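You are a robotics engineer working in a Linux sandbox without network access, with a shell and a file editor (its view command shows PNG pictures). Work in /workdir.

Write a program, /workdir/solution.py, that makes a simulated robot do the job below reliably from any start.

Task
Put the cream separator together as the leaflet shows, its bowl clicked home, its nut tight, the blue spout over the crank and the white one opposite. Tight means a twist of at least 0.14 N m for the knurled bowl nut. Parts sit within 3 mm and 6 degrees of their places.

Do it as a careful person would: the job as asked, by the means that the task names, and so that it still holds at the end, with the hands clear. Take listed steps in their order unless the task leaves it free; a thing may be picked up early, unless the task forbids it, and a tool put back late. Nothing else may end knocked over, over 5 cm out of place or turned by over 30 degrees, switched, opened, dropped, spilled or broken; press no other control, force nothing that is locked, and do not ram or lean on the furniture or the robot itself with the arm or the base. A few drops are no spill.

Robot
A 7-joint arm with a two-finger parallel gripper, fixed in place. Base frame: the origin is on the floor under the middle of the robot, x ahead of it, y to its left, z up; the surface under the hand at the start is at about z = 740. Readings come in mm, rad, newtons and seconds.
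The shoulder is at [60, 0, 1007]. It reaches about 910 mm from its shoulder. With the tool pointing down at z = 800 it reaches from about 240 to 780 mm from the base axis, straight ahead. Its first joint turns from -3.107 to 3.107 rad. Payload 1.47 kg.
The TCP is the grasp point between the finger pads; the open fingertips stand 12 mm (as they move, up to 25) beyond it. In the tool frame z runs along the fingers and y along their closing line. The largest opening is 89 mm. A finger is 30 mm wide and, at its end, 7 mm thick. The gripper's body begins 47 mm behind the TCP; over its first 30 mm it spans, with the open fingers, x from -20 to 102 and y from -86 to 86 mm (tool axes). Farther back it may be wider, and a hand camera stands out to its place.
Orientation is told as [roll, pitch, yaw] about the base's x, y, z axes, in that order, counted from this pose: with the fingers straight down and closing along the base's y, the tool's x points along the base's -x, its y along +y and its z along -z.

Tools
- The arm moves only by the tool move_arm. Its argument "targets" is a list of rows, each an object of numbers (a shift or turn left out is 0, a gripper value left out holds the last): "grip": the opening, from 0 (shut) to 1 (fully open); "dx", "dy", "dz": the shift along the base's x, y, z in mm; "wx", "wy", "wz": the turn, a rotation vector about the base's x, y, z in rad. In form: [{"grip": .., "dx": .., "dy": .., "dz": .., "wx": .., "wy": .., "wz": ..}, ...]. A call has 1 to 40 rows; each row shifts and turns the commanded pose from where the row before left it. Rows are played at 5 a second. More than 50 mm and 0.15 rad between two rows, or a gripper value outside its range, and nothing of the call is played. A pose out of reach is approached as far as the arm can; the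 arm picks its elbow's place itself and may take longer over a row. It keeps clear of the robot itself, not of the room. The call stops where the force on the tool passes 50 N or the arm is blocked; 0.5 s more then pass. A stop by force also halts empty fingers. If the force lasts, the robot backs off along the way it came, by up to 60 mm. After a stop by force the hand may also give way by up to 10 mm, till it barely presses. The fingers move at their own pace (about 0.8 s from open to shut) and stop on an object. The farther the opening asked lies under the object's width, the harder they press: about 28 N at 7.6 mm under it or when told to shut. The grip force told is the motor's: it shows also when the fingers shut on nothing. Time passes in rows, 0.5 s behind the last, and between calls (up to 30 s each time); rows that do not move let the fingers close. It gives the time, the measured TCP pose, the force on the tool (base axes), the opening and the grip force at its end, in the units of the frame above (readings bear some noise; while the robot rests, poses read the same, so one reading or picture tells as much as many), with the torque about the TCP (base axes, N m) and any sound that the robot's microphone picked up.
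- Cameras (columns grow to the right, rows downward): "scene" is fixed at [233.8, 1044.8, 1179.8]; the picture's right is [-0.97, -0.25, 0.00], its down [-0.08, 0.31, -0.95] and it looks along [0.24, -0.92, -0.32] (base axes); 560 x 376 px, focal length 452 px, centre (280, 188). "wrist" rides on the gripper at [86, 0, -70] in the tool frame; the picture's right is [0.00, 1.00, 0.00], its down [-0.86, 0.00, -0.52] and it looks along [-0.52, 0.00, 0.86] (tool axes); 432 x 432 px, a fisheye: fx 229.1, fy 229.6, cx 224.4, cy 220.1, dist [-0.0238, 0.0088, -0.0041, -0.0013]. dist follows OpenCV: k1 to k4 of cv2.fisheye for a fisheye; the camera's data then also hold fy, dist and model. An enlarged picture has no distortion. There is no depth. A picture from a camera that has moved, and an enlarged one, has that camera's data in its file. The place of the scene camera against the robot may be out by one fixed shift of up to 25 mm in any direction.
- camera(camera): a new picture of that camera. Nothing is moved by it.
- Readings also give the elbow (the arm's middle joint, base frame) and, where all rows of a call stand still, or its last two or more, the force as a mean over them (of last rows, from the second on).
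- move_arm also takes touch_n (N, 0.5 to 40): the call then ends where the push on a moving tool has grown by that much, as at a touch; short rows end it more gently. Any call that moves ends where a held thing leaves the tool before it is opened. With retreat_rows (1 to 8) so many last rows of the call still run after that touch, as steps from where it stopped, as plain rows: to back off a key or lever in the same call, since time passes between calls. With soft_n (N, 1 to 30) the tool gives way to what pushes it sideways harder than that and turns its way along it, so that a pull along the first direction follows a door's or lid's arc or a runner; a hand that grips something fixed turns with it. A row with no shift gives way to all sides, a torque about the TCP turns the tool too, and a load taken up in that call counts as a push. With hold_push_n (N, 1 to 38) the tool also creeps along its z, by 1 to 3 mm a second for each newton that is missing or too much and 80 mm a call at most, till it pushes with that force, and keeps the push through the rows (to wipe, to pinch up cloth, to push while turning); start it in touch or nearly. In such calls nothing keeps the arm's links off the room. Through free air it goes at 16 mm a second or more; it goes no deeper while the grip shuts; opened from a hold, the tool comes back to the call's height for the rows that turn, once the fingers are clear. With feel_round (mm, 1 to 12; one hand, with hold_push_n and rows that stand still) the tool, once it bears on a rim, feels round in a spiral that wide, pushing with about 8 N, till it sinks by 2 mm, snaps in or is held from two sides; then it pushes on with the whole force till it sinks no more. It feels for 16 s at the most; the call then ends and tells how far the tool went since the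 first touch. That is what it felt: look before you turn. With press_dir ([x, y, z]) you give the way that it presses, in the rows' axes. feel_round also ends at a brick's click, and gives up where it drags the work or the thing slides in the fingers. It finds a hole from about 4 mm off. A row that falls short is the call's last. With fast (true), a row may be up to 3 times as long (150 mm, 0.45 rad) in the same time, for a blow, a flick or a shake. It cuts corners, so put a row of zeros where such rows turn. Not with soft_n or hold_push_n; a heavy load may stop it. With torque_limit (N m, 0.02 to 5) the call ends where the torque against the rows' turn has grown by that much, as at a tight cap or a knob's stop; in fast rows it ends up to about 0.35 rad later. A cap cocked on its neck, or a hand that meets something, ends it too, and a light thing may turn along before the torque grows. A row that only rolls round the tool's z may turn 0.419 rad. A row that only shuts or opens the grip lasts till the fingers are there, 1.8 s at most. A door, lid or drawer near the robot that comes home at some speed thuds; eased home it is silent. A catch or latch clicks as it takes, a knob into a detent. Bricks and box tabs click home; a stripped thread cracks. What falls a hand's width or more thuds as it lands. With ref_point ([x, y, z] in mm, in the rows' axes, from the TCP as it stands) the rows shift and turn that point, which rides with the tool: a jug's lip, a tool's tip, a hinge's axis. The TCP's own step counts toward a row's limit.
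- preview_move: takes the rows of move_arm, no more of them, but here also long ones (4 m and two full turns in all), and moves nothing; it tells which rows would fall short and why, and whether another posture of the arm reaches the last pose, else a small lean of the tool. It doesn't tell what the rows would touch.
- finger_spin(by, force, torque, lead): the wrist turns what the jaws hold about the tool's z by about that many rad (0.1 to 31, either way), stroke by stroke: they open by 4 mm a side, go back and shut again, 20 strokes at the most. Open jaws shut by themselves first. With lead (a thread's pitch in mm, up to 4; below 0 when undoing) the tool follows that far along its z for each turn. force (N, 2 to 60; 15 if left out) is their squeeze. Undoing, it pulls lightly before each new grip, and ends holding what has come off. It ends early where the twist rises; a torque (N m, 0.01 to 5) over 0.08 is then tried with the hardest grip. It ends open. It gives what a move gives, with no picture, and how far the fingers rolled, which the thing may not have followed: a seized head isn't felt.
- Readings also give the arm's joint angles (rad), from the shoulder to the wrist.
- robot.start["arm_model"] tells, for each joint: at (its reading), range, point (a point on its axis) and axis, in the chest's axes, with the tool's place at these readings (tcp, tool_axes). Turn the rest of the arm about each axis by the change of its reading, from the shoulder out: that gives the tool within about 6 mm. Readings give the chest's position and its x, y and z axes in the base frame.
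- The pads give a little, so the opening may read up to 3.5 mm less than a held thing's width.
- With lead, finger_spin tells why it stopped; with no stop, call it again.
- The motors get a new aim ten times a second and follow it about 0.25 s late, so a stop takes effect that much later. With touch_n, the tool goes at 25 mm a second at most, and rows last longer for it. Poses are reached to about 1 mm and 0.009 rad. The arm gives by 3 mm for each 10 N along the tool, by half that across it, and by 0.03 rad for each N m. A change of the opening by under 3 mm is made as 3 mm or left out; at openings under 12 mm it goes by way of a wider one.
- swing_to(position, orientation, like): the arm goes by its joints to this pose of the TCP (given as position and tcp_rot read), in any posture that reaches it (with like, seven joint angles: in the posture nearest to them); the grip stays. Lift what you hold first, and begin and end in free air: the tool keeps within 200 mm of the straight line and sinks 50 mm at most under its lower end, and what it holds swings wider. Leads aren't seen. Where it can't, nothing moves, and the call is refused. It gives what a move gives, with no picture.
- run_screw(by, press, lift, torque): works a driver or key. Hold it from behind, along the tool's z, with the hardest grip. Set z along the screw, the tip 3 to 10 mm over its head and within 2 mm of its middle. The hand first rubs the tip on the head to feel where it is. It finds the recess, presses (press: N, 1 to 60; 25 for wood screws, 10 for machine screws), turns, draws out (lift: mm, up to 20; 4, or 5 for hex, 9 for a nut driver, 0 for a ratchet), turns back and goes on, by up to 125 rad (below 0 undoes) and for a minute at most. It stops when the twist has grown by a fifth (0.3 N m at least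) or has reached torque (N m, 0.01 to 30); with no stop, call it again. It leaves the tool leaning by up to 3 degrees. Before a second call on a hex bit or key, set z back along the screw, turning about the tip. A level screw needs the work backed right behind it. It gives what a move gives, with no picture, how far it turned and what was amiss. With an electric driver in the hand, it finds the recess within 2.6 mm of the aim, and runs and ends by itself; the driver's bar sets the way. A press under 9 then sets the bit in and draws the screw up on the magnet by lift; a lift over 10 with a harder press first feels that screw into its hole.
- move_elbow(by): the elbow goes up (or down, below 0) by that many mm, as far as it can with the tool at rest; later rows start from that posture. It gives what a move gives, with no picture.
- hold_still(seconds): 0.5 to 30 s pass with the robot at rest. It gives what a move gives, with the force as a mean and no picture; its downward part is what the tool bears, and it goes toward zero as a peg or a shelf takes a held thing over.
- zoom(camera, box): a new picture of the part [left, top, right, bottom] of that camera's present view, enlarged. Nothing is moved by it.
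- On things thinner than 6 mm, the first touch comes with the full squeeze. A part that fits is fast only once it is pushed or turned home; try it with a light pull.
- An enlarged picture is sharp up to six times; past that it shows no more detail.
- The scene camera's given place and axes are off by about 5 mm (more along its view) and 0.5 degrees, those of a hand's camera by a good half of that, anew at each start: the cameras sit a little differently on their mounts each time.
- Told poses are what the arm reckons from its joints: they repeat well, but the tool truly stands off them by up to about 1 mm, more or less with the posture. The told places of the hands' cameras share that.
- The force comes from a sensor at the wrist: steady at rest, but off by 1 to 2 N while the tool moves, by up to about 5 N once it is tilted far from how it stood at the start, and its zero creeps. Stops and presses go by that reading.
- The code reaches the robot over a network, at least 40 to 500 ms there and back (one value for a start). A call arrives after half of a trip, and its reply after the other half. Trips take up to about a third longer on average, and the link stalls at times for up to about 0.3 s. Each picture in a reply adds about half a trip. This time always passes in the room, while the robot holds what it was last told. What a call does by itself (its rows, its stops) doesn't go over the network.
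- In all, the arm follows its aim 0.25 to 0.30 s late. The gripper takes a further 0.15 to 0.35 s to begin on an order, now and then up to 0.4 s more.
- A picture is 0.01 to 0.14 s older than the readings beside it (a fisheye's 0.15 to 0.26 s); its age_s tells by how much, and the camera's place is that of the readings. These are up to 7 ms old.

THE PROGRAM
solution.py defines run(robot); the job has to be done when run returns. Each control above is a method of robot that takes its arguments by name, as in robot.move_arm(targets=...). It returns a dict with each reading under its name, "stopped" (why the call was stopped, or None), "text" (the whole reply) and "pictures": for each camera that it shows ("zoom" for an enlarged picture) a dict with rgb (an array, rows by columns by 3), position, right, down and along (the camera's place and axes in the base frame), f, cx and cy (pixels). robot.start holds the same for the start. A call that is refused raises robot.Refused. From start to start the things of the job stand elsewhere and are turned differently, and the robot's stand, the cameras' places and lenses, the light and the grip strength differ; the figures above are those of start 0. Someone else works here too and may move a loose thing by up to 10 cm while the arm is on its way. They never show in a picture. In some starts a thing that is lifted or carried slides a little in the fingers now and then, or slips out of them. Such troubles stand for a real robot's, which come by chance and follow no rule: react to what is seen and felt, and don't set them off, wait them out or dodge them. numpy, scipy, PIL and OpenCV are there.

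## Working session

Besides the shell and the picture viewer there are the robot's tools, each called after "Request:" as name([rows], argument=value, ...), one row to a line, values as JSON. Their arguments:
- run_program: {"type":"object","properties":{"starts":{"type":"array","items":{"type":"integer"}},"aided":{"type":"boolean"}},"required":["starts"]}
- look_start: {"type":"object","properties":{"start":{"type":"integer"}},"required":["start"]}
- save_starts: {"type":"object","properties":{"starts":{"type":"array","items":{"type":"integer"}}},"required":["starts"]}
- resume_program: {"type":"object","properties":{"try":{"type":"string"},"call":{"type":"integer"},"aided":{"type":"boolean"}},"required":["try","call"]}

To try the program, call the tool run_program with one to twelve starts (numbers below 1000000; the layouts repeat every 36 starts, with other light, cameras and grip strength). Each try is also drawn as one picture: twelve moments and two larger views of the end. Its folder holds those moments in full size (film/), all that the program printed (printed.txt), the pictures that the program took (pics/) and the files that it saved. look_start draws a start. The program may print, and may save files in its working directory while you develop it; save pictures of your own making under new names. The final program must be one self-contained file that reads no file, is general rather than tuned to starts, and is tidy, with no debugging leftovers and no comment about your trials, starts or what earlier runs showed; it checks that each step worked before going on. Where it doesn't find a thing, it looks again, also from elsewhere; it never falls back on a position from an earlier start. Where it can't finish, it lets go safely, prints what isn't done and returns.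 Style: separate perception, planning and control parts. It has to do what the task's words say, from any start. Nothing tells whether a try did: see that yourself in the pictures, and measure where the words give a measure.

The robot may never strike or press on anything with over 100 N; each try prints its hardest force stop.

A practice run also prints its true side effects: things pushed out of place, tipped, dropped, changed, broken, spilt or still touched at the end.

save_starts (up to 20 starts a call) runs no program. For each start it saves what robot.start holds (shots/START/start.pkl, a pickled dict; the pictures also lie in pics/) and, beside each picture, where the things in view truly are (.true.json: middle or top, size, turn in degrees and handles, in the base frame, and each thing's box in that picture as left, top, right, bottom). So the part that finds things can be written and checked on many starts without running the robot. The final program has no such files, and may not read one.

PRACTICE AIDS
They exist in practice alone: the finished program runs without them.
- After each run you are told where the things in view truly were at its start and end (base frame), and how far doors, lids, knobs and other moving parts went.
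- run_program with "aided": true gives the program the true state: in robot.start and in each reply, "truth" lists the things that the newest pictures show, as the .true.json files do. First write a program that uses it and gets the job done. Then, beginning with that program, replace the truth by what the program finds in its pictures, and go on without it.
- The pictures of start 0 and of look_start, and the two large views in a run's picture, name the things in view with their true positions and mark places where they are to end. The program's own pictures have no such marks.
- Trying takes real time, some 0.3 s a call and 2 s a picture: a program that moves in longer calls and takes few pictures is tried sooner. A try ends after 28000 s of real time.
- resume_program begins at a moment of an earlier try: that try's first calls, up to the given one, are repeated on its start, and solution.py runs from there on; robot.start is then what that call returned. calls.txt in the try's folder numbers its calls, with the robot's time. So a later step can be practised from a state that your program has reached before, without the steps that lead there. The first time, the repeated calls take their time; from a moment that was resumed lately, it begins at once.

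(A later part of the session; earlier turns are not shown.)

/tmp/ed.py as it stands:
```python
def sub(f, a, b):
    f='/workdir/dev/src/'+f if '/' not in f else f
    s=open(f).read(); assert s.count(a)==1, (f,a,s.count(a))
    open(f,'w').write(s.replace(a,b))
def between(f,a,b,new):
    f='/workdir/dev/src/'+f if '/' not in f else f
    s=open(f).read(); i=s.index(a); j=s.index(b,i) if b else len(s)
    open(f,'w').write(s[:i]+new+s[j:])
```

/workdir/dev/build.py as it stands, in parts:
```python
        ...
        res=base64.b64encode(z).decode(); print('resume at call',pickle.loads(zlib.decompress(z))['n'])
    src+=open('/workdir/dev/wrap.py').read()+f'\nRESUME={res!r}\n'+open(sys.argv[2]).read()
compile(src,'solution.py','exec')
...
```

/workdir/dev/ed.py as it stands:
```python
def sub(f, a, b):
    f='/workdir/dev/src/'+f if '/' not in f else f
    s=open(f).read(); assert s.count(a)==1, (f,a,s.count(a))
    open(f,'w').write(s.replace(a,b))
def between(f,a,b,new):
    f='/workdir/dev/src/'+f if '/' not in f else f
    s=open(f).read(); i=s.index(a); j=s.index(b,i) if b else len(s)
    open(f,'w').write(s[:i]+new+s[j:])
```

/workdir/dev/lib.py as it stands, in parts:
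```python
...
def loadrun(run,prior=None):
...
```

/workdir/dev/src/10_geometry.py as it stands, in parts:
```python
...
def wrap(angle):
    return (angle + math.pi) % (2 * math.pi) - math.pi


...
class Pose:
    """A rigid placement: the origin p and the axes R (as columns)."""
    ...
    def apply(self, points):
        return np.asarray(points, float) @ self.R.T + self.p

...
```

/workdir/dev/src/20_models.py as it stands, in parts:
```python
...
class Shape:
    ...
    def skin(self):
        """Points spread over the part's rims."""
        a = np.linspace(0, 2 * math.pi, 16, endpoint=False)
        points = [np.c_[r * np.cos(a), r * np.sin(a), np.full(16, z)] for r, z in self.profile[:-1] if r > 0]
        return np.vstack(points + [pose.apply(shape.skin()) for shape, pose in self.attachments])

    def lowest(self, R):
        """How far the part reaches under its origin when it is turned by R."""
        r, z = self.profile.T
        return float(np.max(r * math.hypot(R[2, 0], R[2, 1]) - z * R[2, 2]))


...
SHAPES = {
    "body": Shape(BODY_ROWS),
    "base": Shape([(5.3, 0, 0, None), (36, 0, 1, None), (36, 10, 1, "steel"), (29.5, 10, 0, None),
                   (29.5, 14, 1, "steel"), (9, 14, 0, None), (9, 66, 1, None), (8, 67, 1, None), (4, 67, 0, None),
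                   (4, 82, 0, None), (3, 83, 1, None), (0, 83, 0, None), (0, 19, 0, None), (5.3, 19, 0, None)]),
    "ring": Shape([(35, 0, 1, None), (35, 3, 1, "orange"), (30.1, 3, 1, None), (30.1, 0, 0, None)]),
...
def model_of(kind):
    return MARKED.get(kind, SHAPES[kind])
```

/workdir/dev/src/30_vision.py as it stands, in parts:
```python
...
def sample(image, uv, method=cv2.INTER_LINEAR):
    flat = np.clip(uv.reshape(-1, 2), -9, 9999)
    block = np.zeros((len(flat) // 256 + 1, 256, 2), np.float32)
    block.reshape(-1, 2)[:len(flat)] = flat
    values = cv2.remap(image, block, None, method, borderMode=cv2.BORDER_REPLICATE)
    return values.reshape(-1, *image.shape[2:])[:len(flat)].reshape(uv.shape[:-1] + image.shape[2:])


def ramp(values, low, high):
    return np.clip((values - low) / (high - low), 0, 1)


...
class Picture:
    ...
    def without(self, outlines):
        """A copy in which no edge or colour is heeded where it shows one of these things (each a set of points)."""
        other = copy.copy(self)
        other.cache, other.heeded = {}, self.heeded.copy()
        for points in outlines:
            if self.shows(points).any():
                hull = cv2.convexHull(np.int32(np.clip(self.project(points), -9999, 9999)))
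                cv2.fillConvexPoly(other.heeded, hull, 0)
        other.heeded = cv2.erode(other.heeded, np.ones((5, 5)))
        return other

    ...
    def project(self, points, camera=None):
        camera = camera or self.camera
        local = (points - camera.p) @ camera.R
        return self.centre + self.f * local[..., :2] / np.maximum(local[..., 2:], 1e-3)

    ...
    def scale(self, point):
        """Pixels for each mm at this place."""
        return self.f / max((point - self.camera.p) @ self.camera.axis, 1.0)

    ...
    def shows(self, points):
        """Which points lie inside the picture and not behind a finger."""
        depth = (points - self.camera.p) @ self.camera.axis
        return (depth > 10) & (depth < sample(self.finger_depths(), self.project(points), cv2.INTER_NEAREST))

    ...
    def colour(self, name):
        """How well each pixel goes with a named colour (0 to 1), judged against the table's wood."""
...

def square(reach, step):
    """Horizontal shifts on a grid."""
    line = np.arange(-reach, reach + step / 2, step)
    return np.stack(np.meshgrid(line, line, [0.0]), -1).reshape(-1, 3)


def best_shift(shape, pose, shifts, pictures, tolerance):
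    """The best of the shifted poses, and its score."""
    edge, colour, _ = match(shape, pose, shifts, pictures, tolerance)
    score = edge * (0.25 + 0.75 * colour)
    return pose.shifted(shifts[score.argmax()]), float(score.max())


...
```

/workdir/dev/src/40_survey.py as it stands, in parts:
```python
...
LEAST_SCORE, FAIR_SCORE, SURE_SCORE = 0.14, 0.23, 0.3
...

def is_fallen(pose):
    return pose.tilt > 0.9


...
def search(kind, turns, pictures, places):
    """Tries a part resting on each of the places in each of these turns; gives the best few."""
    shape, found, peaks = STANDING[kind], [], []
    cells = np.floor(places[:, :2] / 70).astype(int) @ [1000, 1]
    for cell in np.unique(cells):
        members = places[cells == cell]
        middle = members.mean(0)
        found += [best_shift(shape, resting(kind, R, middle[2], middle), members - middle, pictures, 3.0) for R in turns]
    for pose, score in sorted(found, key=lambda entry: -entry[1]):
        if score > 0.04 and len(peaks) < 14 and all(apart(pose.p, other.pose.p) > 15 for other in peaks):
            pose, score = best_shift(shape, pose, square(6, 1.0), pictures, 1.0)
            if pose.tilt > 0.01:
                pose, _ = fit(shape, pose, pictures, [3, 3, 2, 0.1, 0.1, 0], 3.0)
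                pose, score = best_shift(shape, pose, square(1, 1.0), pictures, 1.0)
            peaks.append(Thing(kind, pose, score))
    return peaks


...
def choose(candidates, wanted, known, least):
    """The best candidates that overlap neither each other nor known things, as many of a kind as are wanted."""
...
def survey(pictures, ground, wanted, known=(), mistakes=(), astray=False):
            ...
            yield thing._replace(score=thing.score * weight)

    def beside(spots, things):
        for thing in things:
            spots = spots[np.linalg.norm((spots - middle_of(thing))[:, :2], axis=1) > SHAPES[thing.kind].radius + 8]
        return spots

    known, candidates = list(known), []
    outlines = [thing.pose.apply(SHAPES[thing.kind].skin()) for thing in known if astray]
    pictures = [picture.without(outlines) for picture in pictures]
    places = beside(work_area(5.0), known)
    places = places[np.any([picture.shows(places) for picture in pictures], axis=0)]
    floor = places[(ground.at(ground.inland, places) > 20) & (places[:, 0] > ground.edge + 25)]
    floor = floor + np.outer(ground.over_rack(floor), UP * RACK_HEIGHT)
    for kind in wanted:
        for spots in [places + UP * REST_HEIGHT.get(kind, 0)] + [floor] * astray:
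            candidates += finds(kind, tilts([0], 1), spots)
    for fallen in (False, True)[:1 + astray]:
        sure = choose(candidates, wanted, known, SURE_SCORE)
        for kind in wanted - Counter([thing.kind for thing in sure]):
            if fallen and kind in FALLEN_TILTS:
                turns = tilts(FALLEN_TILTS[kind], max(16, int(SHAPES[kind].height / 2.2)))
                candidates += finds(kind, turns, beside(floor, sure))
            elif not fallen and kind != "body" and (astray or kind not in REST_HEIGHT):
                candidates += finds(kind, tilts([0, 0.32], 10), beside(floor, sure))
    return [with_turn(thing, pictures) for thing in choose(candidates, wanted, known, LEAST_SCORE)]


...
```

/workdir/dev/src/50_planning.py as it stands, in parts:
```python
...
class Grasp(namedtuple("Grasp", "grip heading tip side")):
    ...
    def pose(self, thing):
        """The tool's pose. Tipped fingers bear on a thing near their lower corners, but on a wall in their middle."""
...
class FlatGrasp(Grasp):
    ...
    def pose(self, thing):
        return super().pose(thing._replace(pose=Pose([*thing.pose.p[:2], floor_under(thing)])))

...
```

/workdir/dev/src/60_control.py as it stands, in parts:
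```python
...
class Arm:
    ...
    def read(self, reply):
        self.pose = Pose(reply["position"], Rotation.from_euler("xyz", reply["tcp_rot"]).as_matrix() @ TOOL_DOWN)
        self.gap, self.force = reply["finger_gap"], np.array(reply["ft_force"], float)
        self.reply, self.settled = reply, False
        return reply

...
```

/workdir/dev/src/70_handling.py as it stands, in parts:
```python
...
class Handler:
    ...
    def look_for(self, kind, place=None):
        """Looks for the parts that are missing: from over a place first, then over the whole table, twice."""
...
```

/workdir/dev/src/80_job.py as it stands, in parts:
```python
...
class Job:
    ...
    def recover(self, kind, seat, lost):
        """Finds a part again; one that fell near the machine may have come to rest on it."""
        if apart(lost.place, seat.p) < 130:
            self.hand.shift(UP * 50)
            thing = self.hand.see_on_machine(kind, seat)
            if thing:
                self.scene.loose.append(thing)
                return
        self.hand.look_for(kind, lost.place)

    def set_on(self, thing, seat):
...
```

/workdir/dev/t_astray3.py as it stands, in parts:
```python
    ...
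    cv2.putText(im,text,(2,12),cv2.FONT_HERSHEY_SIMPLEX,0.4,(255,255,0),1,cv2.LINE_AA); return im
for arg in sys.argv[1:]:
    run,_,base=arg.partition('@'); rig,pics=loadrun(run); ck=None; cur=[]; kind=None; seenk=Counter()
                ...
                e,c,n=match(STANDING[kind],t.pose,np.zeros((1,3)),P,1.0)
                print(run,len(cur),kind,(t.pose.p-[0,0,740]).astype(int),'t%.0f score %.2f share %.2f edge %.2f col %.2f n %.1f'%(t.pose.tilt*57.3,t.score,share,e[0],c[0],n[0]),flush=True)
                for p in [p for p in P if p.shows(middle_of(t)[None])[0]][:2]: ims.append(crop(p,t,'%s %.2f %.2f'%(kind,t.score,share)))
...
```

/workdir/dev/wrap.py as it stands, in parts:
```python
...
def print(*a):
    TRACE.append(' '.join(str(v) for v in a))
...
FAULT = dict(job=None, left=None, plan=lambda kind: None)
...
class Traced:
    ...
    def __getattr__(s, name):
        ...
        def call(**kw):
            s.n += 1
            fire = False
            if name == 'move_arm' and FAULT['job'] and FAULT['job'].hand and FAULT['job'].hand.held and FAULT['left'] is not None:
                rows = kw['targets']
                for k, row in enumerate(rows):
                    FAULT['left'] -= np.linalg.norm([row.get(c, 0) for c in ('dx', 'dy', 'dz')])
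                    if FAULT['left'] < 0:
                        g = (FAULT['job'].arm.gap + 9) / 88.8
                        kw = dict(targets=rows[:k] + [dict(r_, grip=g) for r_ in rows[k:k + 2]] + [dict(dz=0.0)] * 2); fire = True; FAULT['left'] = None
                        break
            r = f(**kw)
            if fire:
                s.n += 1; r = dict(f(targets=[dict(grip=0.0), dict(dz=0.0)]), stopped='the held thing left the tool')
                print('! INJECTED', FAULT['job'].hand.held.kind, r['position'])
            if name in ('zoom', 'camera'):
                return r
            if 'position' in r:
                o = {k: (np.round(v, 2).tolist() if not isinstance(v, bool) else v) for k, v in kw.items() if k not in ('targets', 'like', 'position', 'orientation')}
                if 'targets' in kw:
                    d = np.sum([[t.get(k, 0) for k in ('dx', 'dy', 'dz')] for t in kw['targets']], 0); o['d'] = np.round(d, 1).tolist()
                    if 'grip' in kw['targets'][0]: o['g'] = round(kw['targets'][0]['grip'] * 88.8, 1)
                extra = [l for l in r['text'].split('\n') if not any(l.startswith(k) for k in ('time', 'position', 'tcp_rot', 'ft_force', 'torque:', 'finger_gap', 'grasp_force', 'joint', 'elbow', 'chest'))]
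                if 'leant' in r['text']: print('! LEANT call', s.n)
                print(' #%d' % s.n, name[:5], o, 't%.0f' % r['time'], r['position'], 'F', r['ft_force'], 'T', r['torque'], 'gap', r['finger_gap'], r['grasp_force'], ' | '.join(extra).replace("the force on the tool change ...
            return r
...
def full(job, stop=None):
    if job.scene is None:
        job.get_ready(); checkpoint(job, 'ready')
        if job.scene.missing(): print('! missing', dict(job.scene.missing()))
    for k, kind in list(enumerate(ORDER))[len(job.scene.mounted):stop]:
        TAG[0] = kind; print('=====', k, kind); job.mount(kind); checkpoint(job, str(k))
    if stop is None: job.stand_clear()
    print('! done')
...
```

View /tmp/m.png

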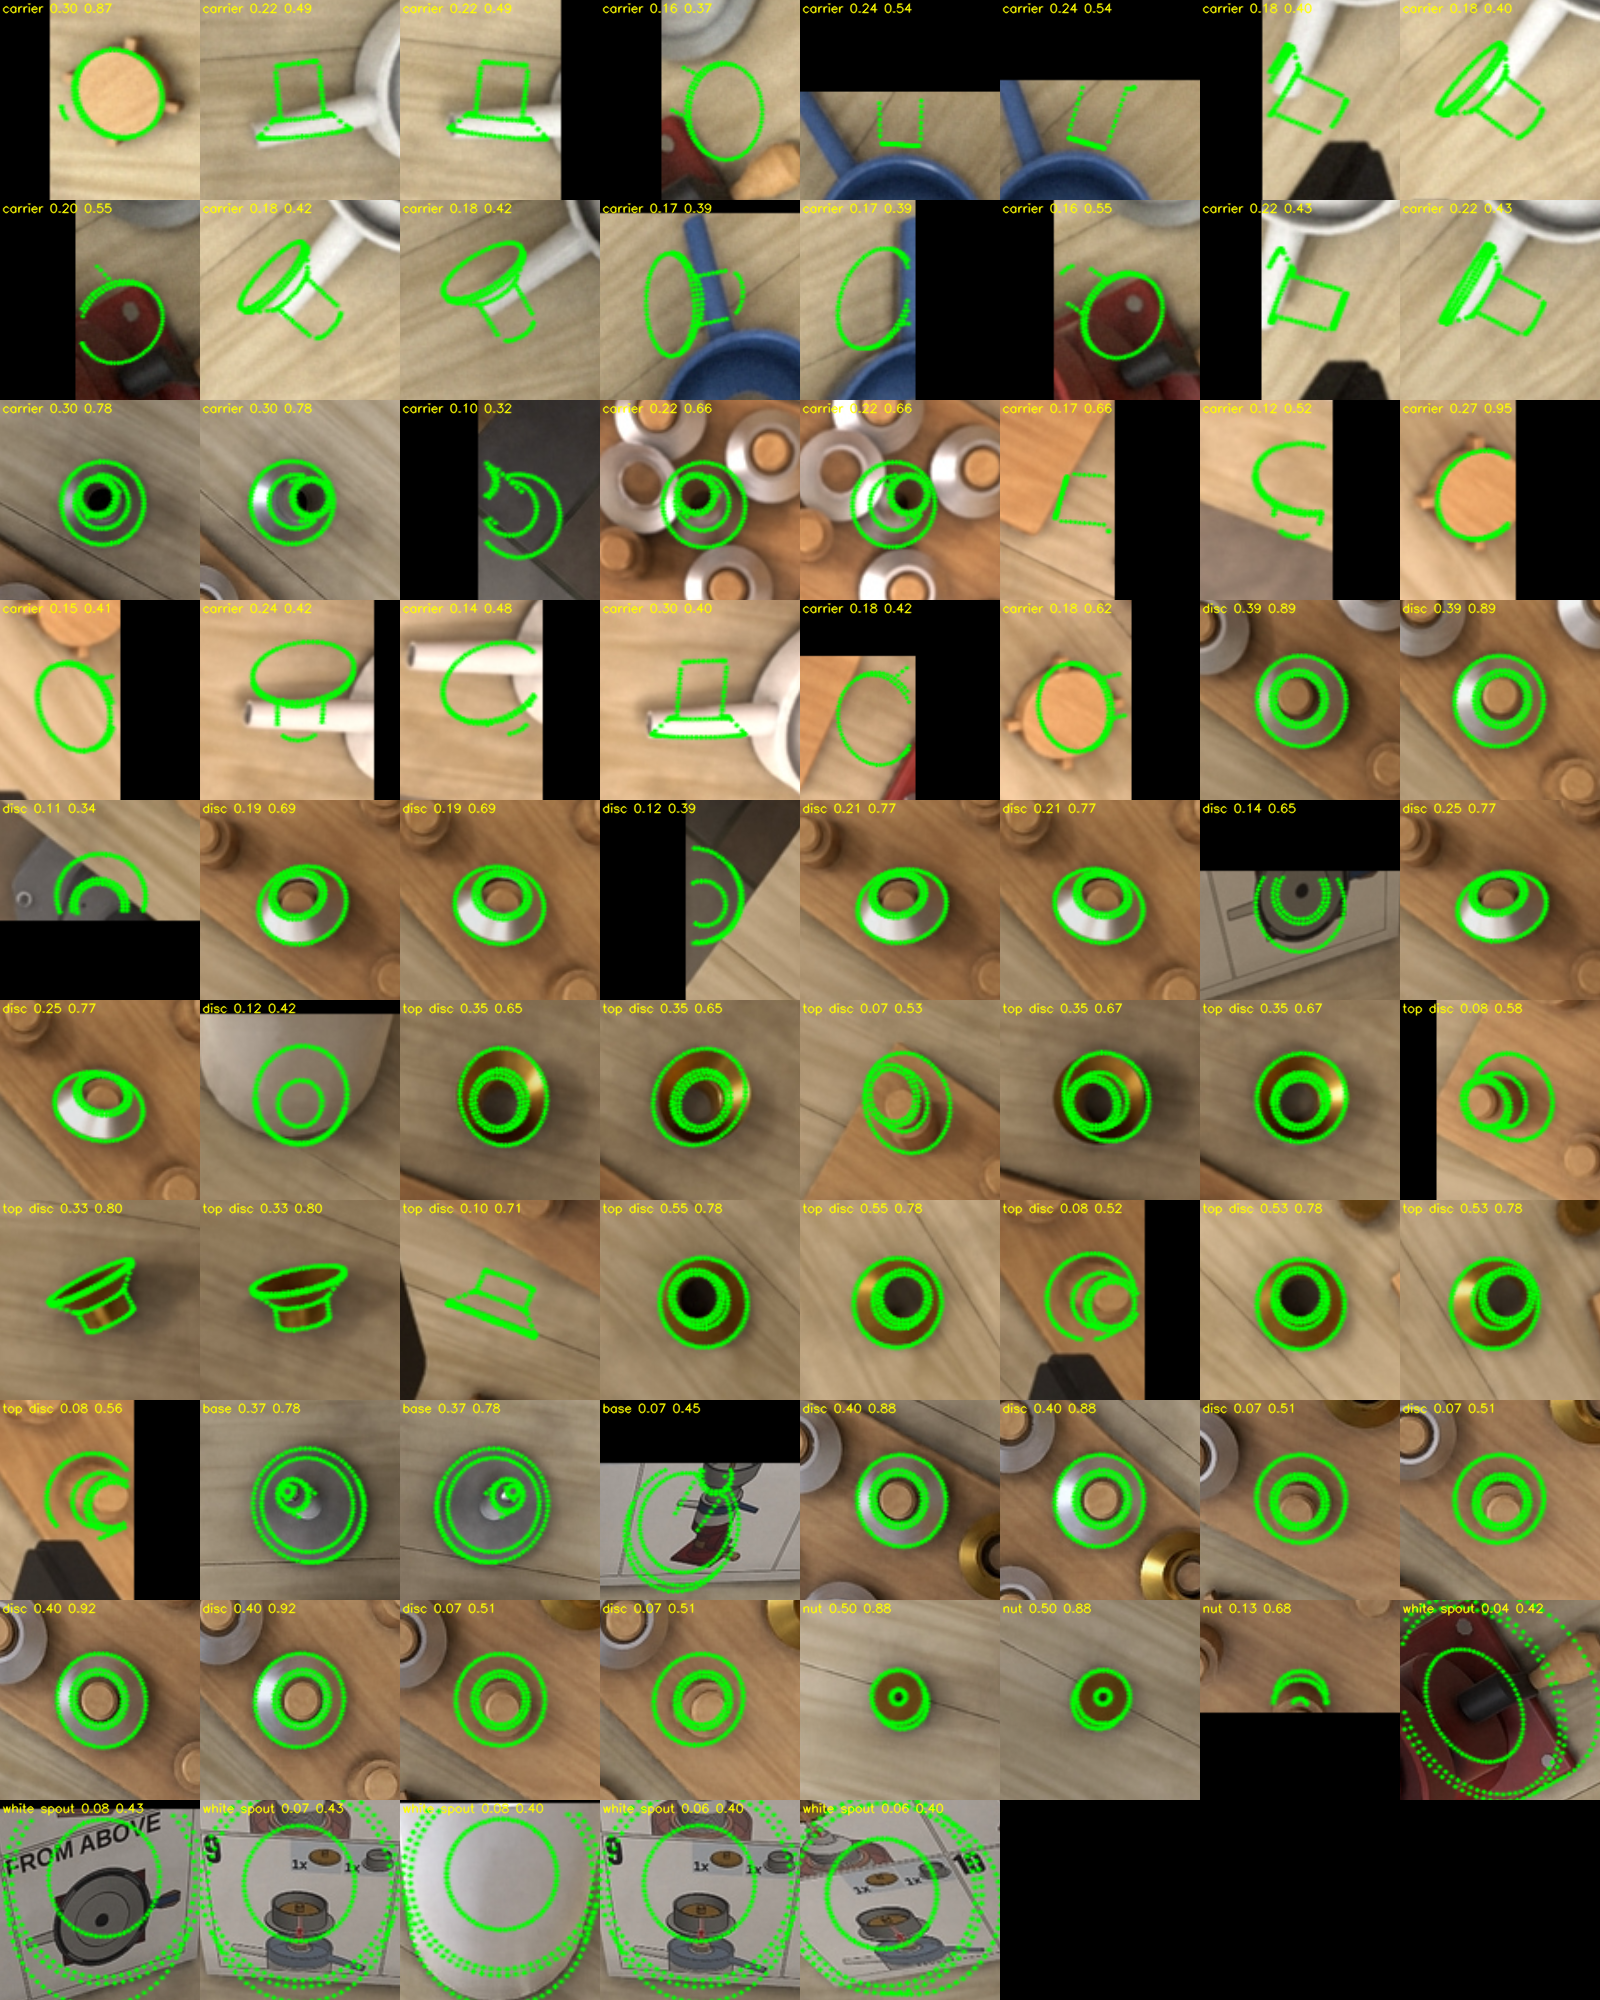

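```bash
cd /workdir; cat > /tmp/patch.py <<'EOF'
s=open('/workdir/dev/t_astray3.py').read()
s=s.replace("for arg in sys.argv[1:]:","""def surface(shape):
    start,along=shape.profile[:-1],np.diff(shape.profile,axis=0)
    area=np.cumsum(np.r_[0,np.linalg.norm(along,axis=1)*(start[:,0]+along[:,0]/2)])
    at=np.linspace(0,area[-1],200); r,z=(np.interp(at,area,shape.profile[:,k]) for k in (0,1)); a=2.4*np.arange(200)
    return np.c_[r*np.cos(a),r*np.sin(a),z]
def fills(t,P):
    pts=t.pose.apply(surface(SHAPES[t.kind])); n=w=c=0
    for p in P:
        seen=p.shows(pts); uv=p.project(pts[seen]); n+=seen.sum()
        if seen.any():
            w+=sample(p.colour('wood'),uv).sum(); c+=np.max([sample(p.colour(k),uv) for k in set(filter(None,SHAPES[t.kind].colours))],axis=0).sum()
    return 1-w/max(n,1),c/max(n,1)
for arg in sys.argv[1:]:""",1)
s=s.replace("n[0]),flush=True)","n[0]),'notwood %.2f own %.2f'%fills(t,P),flush=True)")
open('/workdir/dev/t_astray3.py','w').write(s)
EOF
python3 /tmp/patch.py; python3 dev/t_astray3.py 060_start19@058_start19:1 056_start0 050_start3 050_start2 058_start38 058_start42 052_start10 055_start0 2>&1 | cut -c1-140
```

```text
060_start19 2 carrier [432 248  26] t117 score 0.30 share 0.87 edge 0.48 col 0.50 n 1.0 notwood 0.00 own 0.00
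060_start19 2 carrier [ 456 -162   20] t99 score 0.22 share 0.49 edge 0.23 col 0.97 n 2.0 notwood 0.53 own 0.53
060_start19 2 carrier [616 -32  25] t110 score 0.21 share 0.76 edge 0.00 col 0.50 n 0.0 notwood 0.84 own 0.04
060_start19 2 carrier [ 615 -103   25] t111 score 0.16 share 0.37 edge 0.26 col 0.50 n 0.9 notwood 0.00 own 0.00
060_start19 2 carrier [ 504 -507   26] t110 score 0.24 share 0.54 edge 0.38 col 0.50 n 1.0 notwood 0.00 own 0.00
060_start19 2 carrier [ 472 -123   25] t107 score 0.18 share 0.40 edge 0.23 col 0.75 n 1.6 notwood 0.24 own 0.24
060_start19 2 carrier [616 -52  26] t110 score 0.20 share 0.55 edge 0.35 col 0.50 n 0.8 notwood 0.63 own 0.00
060_start19 2 carrier [ 477 -138   24] t110 score 0.18 share 0.42 edge 0.18 col 0.95 n 2.0 notwood 0.31 own 0.32
060_start19 2 carrier [ 523 -420   24] t108 score 0.17 share 0.39 edge 0.19 col 0.86 n 1.7 notwood 0.29 own 0.17
060_start19 2 carrier [616 -52  26] t110 score 0.16 share 0.55 edge 0.29 col 0.50 n 1.0 notwood 0.65 own 0.01
060_start19 2 carrier [ 469 -145   23] t107 score 0.22 share 0.43 edge 0.22 col 0.99 n 1.8 notwood 0.47 own 0.48
060_start19 2 carrier [ 629 -371   25] t113 score 0.17 share 0.63 edge 0.00 col 0.50 n 0.0 notwood 0.00 own 0.00
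056_start0 2 carrier [661 371   0] t0 score 0.30 share 0.78 edge 0.45 col 0.57 n 2.0 notwood 0.45 own 0.49
056_start0 2 carrier [566 748   0] t0 score 0.10 share 0.32 edge 0.11 col 0.87 n 0.7 notwood 0.86 own 0.88
050_start3 2 carrier [648 237  12] t0 score 0.22 share 0.66 edge 0.35 col 0.62 n 2.0 notwood 0.44 own 0.46
050_start3 2 carrier [869  20  28] t118 score 0.19 share 0.60 edge 0.00 col 0.50 n 0.0 notwood 0.27 own 0.28
050_start3 2 carrier [602 -13  26] t113 score 0.17 share 0.66 edge 0.27 col 0.50 n 0.5 notwood 0.00 own 0.00
050_start3 2 carrier [ 426 -113   25] t109 score 0.12 share 0.52 edge 0.20 col 0.50 n 0.7 notwood 0.00 own 0.00
050_start3 2 carrier [492 136  26] t114 score 0.27 share 0.95 edge 0.43 col 0.50 n 0.6 notwood 0.00 own 0.00
050_start3 2 carrier [451  86  24] t109 score 0.15 share 0.41 edge 0.24 col 0.50 n 0.8 notwood 0.00 own 0.00
050_start3 2 carrier [ 505 -101   25] t112 score 0.24 share 0.42 edge 0.25 col 1.00 n 1.0 notwood 0.32 own 0.32
050_start3 2 carrier [ 470 -130   26] t114 score 0.14 share 0.48 edge 0.27 col 0.50 n 0.8 notwood 0.31 own 0.31
050_start3 2 carrier [ 471 -112   22] t101 score 0.30 share 0.40 edge 0.30 col 1.00 n 1.0 notwood 0.54 own 0.55
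050_start3 2 carrier [611   8  26] t111 score 0.18 share 0.42 edge 0.28 col 0.50 n 0.7 notwood 0.00 own 0.00
050_start3 2 carrier [499 135  24] t110 score 0.18 share 0.62 edge 0.29 col 0.50 n 0.9 notwood 0.00 own 0.00
050_start3 2 carrier [498  83  27] t115 score 0.13 share 0.57 edge 0.00 col 0.50 n 0.0 notwood 0.00 own 0.00
050_start2 2 disc [602 361  25] t0 score 0.39 share 0.89 edge 0.56 col 0.58 n 2.0 notwood 0.42 own 0.42
050_start2 2 disc [333 277  25] t0 score 0.11 share 0.34 edge 0.14 col 0.67 n 0.6 notwood 0.33 own 0.34
050_start2 2 disc [604 365  24] t25 score 0.19 share 0.69 edge 0.36 col 0.35 n 2.0 notwood 0.35 own 0.35
050_start2 2 disc [515 668  11] t177 score 0.12 share 0.39 edge 0.17 col 0.67 n 0.6 notwood 0.51 own 0.58
050_start2 14 disc [603 364  26] t29 score 0.21 share 0.77 edge 0.40 col 0.36 n 4.0 notwood 0.38 own 0.38
050_start2 14 disc [ 838 -252   25] t0 score 0.14 share 0.65 edge 0.30 col 0.83 n 0.7 notwood 0.74 own 0.77
050_start2 25 disc [602 364  26] t34 score 0.25 share 0.77 edge 0.42 col 0.47 n 6.0 notwood 0.43 own 0.43
050_start2 25 disc [874 447  12] t174 score 0.12 share 0.42 edge 0.20 col 0.46 n 1.0 notwood 0.39 own 0.45
050_start2 2 top disc [764 186  11] t26 score 0.35 share 0.65 edge 0.40 col 0.85 n 2.0 notwood 0.77 own 0.73
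050_start2 2 top disc [703 426  20] t14 score 0.07 share 0.53 edge 0.30 col 0.00 n 1.0 notwood 0.00 own 0.00
050_start2 2 top disc [763 183   9] t18 score 0.35 share 0.67 edge 0.40 col 0.83 n 2.0 notwood 0.77 own 0.76
050_start2 2 top disc [619 422  20] t14 score 0.08 share 0.58 edge 0.27 col 0.04 n 1.0 notwood 0.00 own 0.01
050_start2 2 top disc [805 220  22] t117 score 0.33 share 0.80 edge 0.41 col 0.74 n 2.0 notwood 0.75 own 0.71
050_start2 2 top disc [512 293  24] t112 score 0.10 share 0.71 edge 0.40 col 0.00 n 1.0 notwood 0.00 own 0.00
050_start2 2 top disc [467 512   0] t0 score 0.55 share 0.78 edge 0.56 col 0.98 n 2.0 notwood 0.84 own 0.76
050_start2 2 top disc [579 219  12] t0 score 0.08 share 0.52 edge 0.31 col 0.00 n 0.9 notwood 0.00 own 0.00
050_start2 2 top disc [534 504   0] t0 score 0.53 share 0.78 edge 0.57 col 0.91 n 2.0 notwood 0.83 own 0.73
050_start2 2 top disc [580 219  12] t0 score 0.08 share 0.56 edge 0.33 col 0.00 n 0.8 notwood 0.00 own 0.00
058_start38 2 hood [478 358   0] t0 score 0.40 share 0.79 edge 0.50 col 0.72 n 2.0 notwood 0.51 own 0.53
058_start38 2 hood [570 230   0] t0 score 0.06 share 0.42 edge 0.23 col 0.00 n 1.0 notwood 0.00 own 0.00
058_start42 2 white spout [ 382 -193    0] t0 score 0.58 share 0.96 edge 0.70 col 0.79 n 2.0 notwood 0.92 own 0.52
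058_start42 2 white spout [ 466 -254    0] t0 score 0.05 share 0.33 edge 0.13 col 0.15 n 2.0 notwood 0.13 own 0.11
052_start10 2 nut [429  36   0] t0 score 0.48 share 0.91 edge 0.63 col 0.68 n 2.0 notwood 0.88 own 0.61
052_start10 2 nut [615 221  12] t0 score 0.08 share 0.61 edge 0.30 col 0.00 n 0.9 notwood 0.00 own 0.00
```

```bash
cd /workdir; for r in 058_start19 052_start0 040_start6 041_start8 041_start9; do echo == $r; grep -h -m1 -B7 "LOST" runs/$r/trace.txt | cut -c1-330; done; grep -h "left the tool" runs/*/trace.txt | grep -v INJ | wc -l; grep -c "left the tool" runs/*/trace.txt | grep -v ":0"
```

```text
== 058_start19
 #127 move_ {'touch_n': 15, 'd': [0.0, 0.0, 25.0]} t207 [718.2, 229.7, 807.7] F [-0.4, 0.0, -0.1] T [0.02, -0.07, -0.01] gap 24.8 28.1 
 #128 move_ {'d': [0.0, 0.0, 35.0]} t209 [717.4, 229.0, 840.2] F [-0.9, -0.1, -0.2] T [0.04, -0.14, -0.02] gap 24.8 27.8 
 #129 picture 38
HELD carrier d [ 0.18  0.35 -0.67] w [-0.24 -0.05  0.  ] share 0.91 world [717.81 228.83 797.44] tilt 0.3 yaw 0.0
 #130 move_ {'d': [0.0, 0.0, 90.5]} t212 [718.1, 229.2, 931.7] F [-0.7, 0.3, 0.0] T [-0.02, -0.11, -0.01] gap 24.8 28.4 
 #131 move_ {'d': [-72.8, -25.4, 90.5]} t213 [645.5, 203.9, 1024.0] F [-0.4, -0.2, 0.3] T [0.03, -0.07, -0.01] gap 24.8 28.9 
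 #132 swing {} t215 [590.0, 12.7, 1025.2] F [-0.1, -1.1, 0.2] T [0.09, -0.04, -0.02] gap 0.0 19.2 heard: thud, thud | stopped: the held thing left the tool; the commanded pose is now the measured one
! LOST carrier [ 590.    12.7 1025.2] ['set_on', 'lower_onto', 'bring_over', 'travel', 'check_hold'] call 132
== 052_start0
SEE ring [381.8  255.92 750.45] tilt 16.6 yaw 0.5 moved [ 0.42  0.06 -0.12] share 0.98
 #94 move_ {'d': [0.0, 0.0, 0.0], 'g': 0.0} t203 [384.3, 224.2, 781.4] F [-0.8, -0.7, 1.9] T [0.02, 0.02, 0.01] gap 8.7 27.8 mean force: [-0.24, -0.5, 2.42]
 #95 move_ {'touch_n': 15, 'd': [0.0, 0.0, 25.0]} t205 [384.6, 224.5, 805.9] F [0.0, 0.0, -0.2] T [0.01, 0.0, -0.01] gap 8.7 27.8 
 #96 move_ {'d': [0.0, 0.0, 35.0]} t206 [384.3, 223.9, 841.2] F [0.2, 0.0, 0.2] T [-0.01, 0.03, -0.01] gap 8.7 27.4 
 #97 picture 29
! SLID ring d [-0.79 -1.67 -0.89] w [ 4.21  0.29 -0.13] share 0.97 world [381.46 257.05 810.88] tilt 12.4 yaw 0.5
 #98 move_ {'d': [0.0, 0.0, 177.3]} t209 [384.1, 224.0, 851.6] F [-0.5, -0.3, -0.1] T [0.05, -0.04, -0.01] gap 0.0 23.2 heard: thud | stopped in row 1: the held thing left the tool; the commanded pose is now the measured one
! LOST ring [384.1 224.  851.6] ['set_on', 'lay_ring', 'bring_over', 'travel', 'check_hold'] call 98
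== 040_start6
 #131 move_ {'d': [-3.4, 20.4, -36.7]} t236 [493.1, 21.1, 827.4] F [-0.5, -0.1, 0.7] T [-0.09, -0.04, 0.04] gap 40.7 0.0 
 #132 move_ {'touch_n': 4, 'd': [0.2, 14.1, -35.3]} t238 [493.1, 35.4, 792.4] F [0.0, 0.0, 0.3] T [-0.06, -0.02, 0.06] gap 40.3 0.1 
 #133 picture 40
SEE carrier [502.24  55.41 749.95] tilt 21.7 yaw 0.0 moved [0.25 0.1  0.03] share 0.91
 #134 move_ {'d': [0.0, 0.0, 0.0], 'g': 0.0} t241 [493.0, 35.1, 792.7] F [-0.1, -0.4, 0.7] T [-0.08, -0.02, 0.04] gap 24.7 27.7 mean force: [-0.07, -0.18, 0.69]
 #135 move_ {'touch_n': 15, 'd': [0.0, 0.0, 25.0]} t243 [493.1, 35.5, 817.5] F [0.2, 0.0, 0.4] T [-0.08, 0.02, 0.07] gap 24.3 0.0 
 #136 move_ {'d': [0.0, 0.0, 35.0]} t244 [492.9, 35.3, 826.4] F [0.0, 0.0, 0.5] T [-0.08, 0.0, 0.05] gap 0.0 18.7 stopped in row 1: the held thing left the tool; the commanded pose is now the measured one
! LOST carrier [492.9  35.3 826.4] ['set_on', 'pick_up', 'shift', 'move', 'check_hold'] call 136
== 041_start8
SEE base [355.49 175.97 740.  ] tilt 0.0 yaw 0.0 moved [-0.11 -0.26  0.  ] share 0.79
 #44 move_ {'d': [0.0, 0.0, 0.0], 'g': 0.0} t94 [355.4, 176.9, 785.2] F [0.5, -0.4, -0.1] T [0.11, -0.01, -0.01] gap 18.1 27.9 mean force: [0.17, -0.3, -0.23]
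 #45 move_ {'touch_n': 15, 'd': [0.0, 0.0, 25.0]} t95 [355.7, 176.9, 809.9] F [-0.2, -0.1, -2.2] T [0.01, -0.02, -0.01] gap 18.1 27.9 
 #46 move_ {'d': [0.0, 0.0, 35.0]} t96 [355.0, 176.4, 845.0] F [-0.1, 0.3, -1.9] T [-0.05, -0.03, 0.0] gap 18.1 28.3 
 #47 picture 19
HELD base d [ 0.1  -0.94 -0.82] w [ 0.06 -0.05 -0.  ] share 0.85 world [354.98 176.48 800.48] tilt 0.1 yaw 0.1
 #48 move_ {'d': [0.0, 0.0, 115.5]} t99 [355.9, 176.2, 960.9] F [-0.3, -0.2, -0.1] T [0.02, -0.05, 0.0] gap 0.0 22.1 stopped in row 3: the held thing left the tool; the commanded pose is now the measured one
! LOST base [355.9 176.2 960.9] ['set_on', 'lower_onto', 'bring_over', 'travel', 'move', 'check_hold'] call 48
== 041_start9
 #119 picture 35
SEE carrier [705.99 464.64 740.  ] tilt 0.0 yaw 0.0 moved [-0.01 -0.36  0.  ] share 0.85
 #120 move_ {'d': [-0.0, -0.4, -43.0]} t226 [701.6, 460.9, 825.3] F [0.2, 0.0, -0.3] T [0.0, 0.02, 0.02] gap 40.3 0.1 
 #121 move_ {'touch_n': 4, 'd': [0.0, 0.0, -38.0]} t228 [701.7, 461.1, 786.2] F [0.1, -0.2, -0.4] T [0.03, 0.0, 0.03] gap 40.3 0.0 
 #122 picture 36
SEE carrier [705.99 464.64 740.  ] tilt 0.0 yaw 0.0 moved [0. 0. 0.] share 0.00
 #123 move_ {'d': [0.0, 0.0, 81.0]} t231 [701.5, 461.2, 866.9] F [0.1, -0.1, -0.5] T [0.01, 0.01, 0.01] gap 40.3 0.0 
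! LOST carrier [705.99 464.64 740.  ] ['set_on', 'pick_up', 'reach_round', 'see'] call 123
36
runs/014_start0/trace.txt:1
runs/015_start0/trace.txt:1
runs/016_start0/trace.txt:1
runs/017_start0/trace.txt:1
runs/020_start0/trace.txt:1
runs/021_start0/trace.txt:2
runs/025_start0/trace.txt:1
runs/036_start1/trace.txt:1
runs/040_start6/trace.txt:1
runs/041_start1/trace.txt:2
runs/041_start8/trace.txt:3
runs/041_start9/trace.txt:1
runs/043_start7/trace.txt:2
runs/050_start2/trace.txt:1
runs/050_start9/trace.txt:6
runs/051_start9/trace.txt:5
runs/052_start0/trace.txt:1
runs/055_start0/trace.txt:2
runs/056_start13/trace.txt:1
runs/056_start14/trace.txt:1
runs/058_start19/trace.txt:1
```

```bash
cd /workdir; grep -h -B3 -A3 "left the tool" runs/056_start13/trace.txt | cut -c1-260; cat > /tmp/e.py <<'EOF'
exec(open('/workdir/dev/ed.py').read())
sub('20_models.py','''    def lowest(self, R):''','''    def surface(self):
        """Points spread evenly over the part's faces."""
        along = np.diff(self.profile, axis=0)
        area = np.cumsum(np.r_[0, np.linalg.norm(along, axis=1) * (self.profile[:-1, 0] + along[:, 0] / 2)])
        r, z = (np.interp(np.linspace(0, area[-1], 200), area, column) for column in self.profile.T)
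        return np.c_[r * np.cos(2.4 * np.arange(200)), r * np.sin(2.4 * np.arange(200)), z]

    def lowest(self, R):''')
sub('30_vision.py','''def square(reach, step):''','''def coloured_share(shape, pose, pictures):
    """How much of a part's surface shows in one of its colours."""
    points, likeness, count = pose.apply(shape.surface()), 0.0, 0
    for picture in pictures:
        seen = picture.shows(points)
        colours = [sample(picture.colour(name), picture.project(points)) for name in filter(None, set(shape.colours))]
        likeness, count = likeness + np.max(colours, axis=0) @ seen, count + seen.sum()
    return likeness / max(count, 1)


def square(reach, step):''')
sub('40_survey.py','''                pose, score = best_shift(shape, pose, square(1, 1.0), pictures, 1.0)
''','''                pose, score = best_shift(shape, pose, square(1, 1.0), pictures, 1.0)
                score *= float(ramp(coloured_share(shape, pose, pictures), 0.03, 0.3))
''')
sub('40_survey.py','''    outlines = [thing.pose.apply(SHAPES[thing.kind].skin()) for thing in known if astray]
    pictures = [picture.without(outlines) for picture in pictures]
''','''    if astray:
        pictures = [picture.without([points for thing in known for points in pieces_of(thing)]) for picture in pictures]
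''')
sub('40_survey.py','''def is_fallen(pose):''','''def pieces_of(thing):
    """A set of points round the thing itself, and one round each of its attachments."""
    pieces = [(SHAPES[thing.kind], Pose([0, 0, 0])), *model_of(thing.kind).attachments]
    return [(thing.pose @ at).apply(shape.skin()) for shape, at in pieces]


def is_fallen(pose):''')
sub('30_vision.py','np.ones((5, 5)))\n        return other','np.ones((9, 9)))\n        return other')
EOF
python3 /tmp/e.py; python3 dev/t_astray2.py 060_start19@058_start19:1 056_start0 050_start3 050_start2 2>&1 | cut -c1-200; python3 - <<'EOF'
exec(open('/workdir/dev/lib.py').read())
rig,pics=loadrun('060_start19'); print(pics[0].rgb.shape, pics[0].f, pics[0].scale(np.array([600,0,740.])))
EOF
```

```text
SEE ring [323.95 192.32 752.  ] tilt 0.0 yaw 0.0 moved [-0.15  0.12  0.  ] share 0.90
 #85 move_ {'d': [0.0, 0.0, 0.0], 'g': 66.0} t150 [324.1, 192.3, 767.9] F [0.0, 0.1, 0.3] T [-0.01, -0.01, 0.0] gap 69.6 13.7 mean force: [0.0, 0.06, 0.26]
 #86 move_ {'d': [-2.3, 0.6, 3.5]} t151 [321.4, 193.0, 771.6] F [-0.1, 0.0, -0.2] T [0.0, -0.02, 0.0] gap 69.2 10.9 
 #87 move_ {'d': [-15.0, 4.0, 0.0]} t152 [307.1, 196.8, 771.8] F [-0.1, 0.0, -0.2] T [0.01, -0.02, 0.02] gap 67.2 3.3 stopped in row 4: the held thing left the tool; the commanded pose is now the measured one
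 #88 move_ {'d': [0.0, 0.0, 0.0], 'g': 80.0} t153 [307.1, 196.9, 771.7] F [0.0, 0.0, 0.0] T [0.01, -0.01, 0.01] gap 80.0 0.1 mean force: [0.0, -0.01, 0.05]
 #89 move_ {'d': [0.0, 0.0, 40.0]} t155 [308.4, 197.0, 811.7] F [0.1, 0.0, -0.1] T [0.0, -0.01, 0.0] gap 80.0 0.1 
 #90 picture 28
060_start19 2 pics 4s WAS carrier [ 446 -252   23] t103 0.38 NOW [327 205  26] t113 0.22; [336 -98  28] t119 0.10; [327 293  22] t103 0.08
060_start19 2 pics 3s WAS carrier [ 426 -375   24] t107 0.32 NOW [ 305 -165    0] t0 0.05; [ 571 -112    0] t0 0.04; [627 -94   0] t0 0.04
060_start19 2 pics 3s WAS carrier [ 457 -224   25] t107 0.33 NOW [ 435 -172    0] t0 0.03; [ 303 -271    0] t0 0.03; [ 379 -566    0] t0 0.03
060_start19 2 pics 3s WAS carrier [ 523 -265   25] t105 0.29 NOW [535 -46   0] t0 0.05; [ 573 -110    0] t0 0.04; [ 304 -194    0] t0 0.04
056_start0 2 pics 1s WAS carrier [661 371   0] t0 0.31 NOW [661 371   0] t0 0.30; [566 748   0] t0 0.10; [524 703   0] t0 0.08
050_start3 2 pics 5s WAS carrier [356 155   0] t0 0.26 NOW [648 237  12] t0 0.21; [869  21  28] t118 0.15; [356 155   0] t0 0.10
050_start3 2 pics 3s WAS carrier [368 396  25] t107 0.41 NOW [379 150  25] t110 0.07; [380 428  26] t112 0.07; [309 152   0] t0 0.06
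050_start3 2 pics 3s WAS carrier [308  72  23] t103 0.28 NOW [487 130   0] t0 0.06; [363 420   0] t0 0.03; [326  65   0] t0 0.03
050_start3 2 pics 3s WAS carrier [345  64  24] t105 0.26 NOW [ 383 -184   27] t115 0.06; [355  96   0] t0 0.06; [383 288  25] t107 0.05
050_start2 2 pics 1s WAS disc [602 361  25] t0 0.39 NOW [602 361  25] t0 0.39; [333 277  25] t0 0.11; [516 674   0] t0 0.09
050_start2 2 pics 3s WAS disc [605 365  24] t25 0.19 NOW [604 365  24] t25 0.19; [515 668  11] t177 0.12; [333 276  25] t0 0.09
050_start2 14 pics 13s WAS disc [603 365  27] t27 0.19 NOW [603 364  26] t29 0.21; [ 838 -252   25] t0 0.14; [350 665  25] t0 0.13
050_start2 25 pics 24s WAS disc [602 364  27] t34 0.25 NOW [602 364  26] t34 0.25; [874 447  12] t174 0.12; [ 838 -252   25] t0 0.12
050_start2 2 pics 2s WAS top disc [764 187  12] t26 0.36 NOW [764 186  11] t26 0.35; [433 253   0] t0 0.07; [664 206  12] t0 0.07
050_start2 2 pics 2s WAS top disc [761 186  24] t179 0.41 NOW [763 183   9] t18 0.35; [585 222  12] t0 0.07; [615 421  25] t0 0.07
050_start2 2 pics 5s WAS top disc [805 220  23] t117 0.33 NOW [805 220  22] t117 0.33; [613 428  12] t0 0.07; [599 287  12] t0 0.07
050_start2 2 pics 0s WAS top disc [467 512   0] t0 0.55 NOW [467 512   0] t0 0.55; [579 219  12] t0 0.08; [429 262   0] t0 0.06
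(432, 432, 3) 1287.6 3.327940860438749
```

```bash
cd /workdir; cat > /tmp/e.py <<'EOF'
exec(open('/workdir/dev/ed.py').read())
sub('40_survey.py','''        sure = choose(candidates, wanted, known, SURE_SCORE)
''','''        sure = [thing for thing in choose(candidates, wanted, known, SURE_SCORE) if thing.pose.tilt < 0.01]
''')
sub('80_job.py','''        self.hand.look_for(kind, lost.place)
''','''        misled = sum(thing.kind == kind for thing in self.scene.mistakes) > 1
        self.hand.look_for(kind, None if misled else lost.place)
''')
s=open('/workdir/dev/wrap.py').read()
s=s.replace("""            r = f(**kw)
            if fire:""","""            if name == 'swing_to' and FAULT['job'] and FAULT['job'].hand and FAULT['job'].hand.held and FAULT['left'] is not None:
                way = np.array(kw['position']) - FAULT['job'].arm.aim.p; length = np.linalg.norm(way)
                if FAULT['left'] < length - 40:
                    row = dict(zip(('dx', 'dy', 'dz'), (way / length * 35).tolist())); g = (FAULT['job'].arm.gap + 9) / 88.8
                    kw = dict(targets=[row] * max(0, int(FAULT['left'] / 35) - 1) + [dict(row, grip=g)] * 2 + [dict(dz=0.0)] * 2); fire = True; FAULT['left'] = None
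                    s._go = s._r.move_arm
                else: FAULT['left'] = max(1, FAULT['left'] - length)
            r = (s._r.move_arm if fire else f)(**kw)
            if fire:""").replace("r = dict(f(targets=[dict(grip=0.0)","r = dict(s._r.move_arm(targets=[dict(grip=0.0)").replace("                    s._go = s._r.move_arm\n","")
open('/workdir/dev/wrap.py','w').write(s)
EOF
python3 /tmp/e.py; cat > dev/stress.py <<'EOF'
def experiment(job):
    rng = np.random.default_rng(int(abs(job.arm.robot.start['pictures']['wrist']['cx']) * 1000) + 1)
    done = set()
    def plan(kind):
        if kind in done: return None
        done.add(kind)
        return rng.uniform(15, 600) if rng.random() < 0.35 else None
    FAULT['plan'] = plan
    full(job)
EOF
python3 dev/build.py dev dev/stress.py
```

```text
(no output)
```

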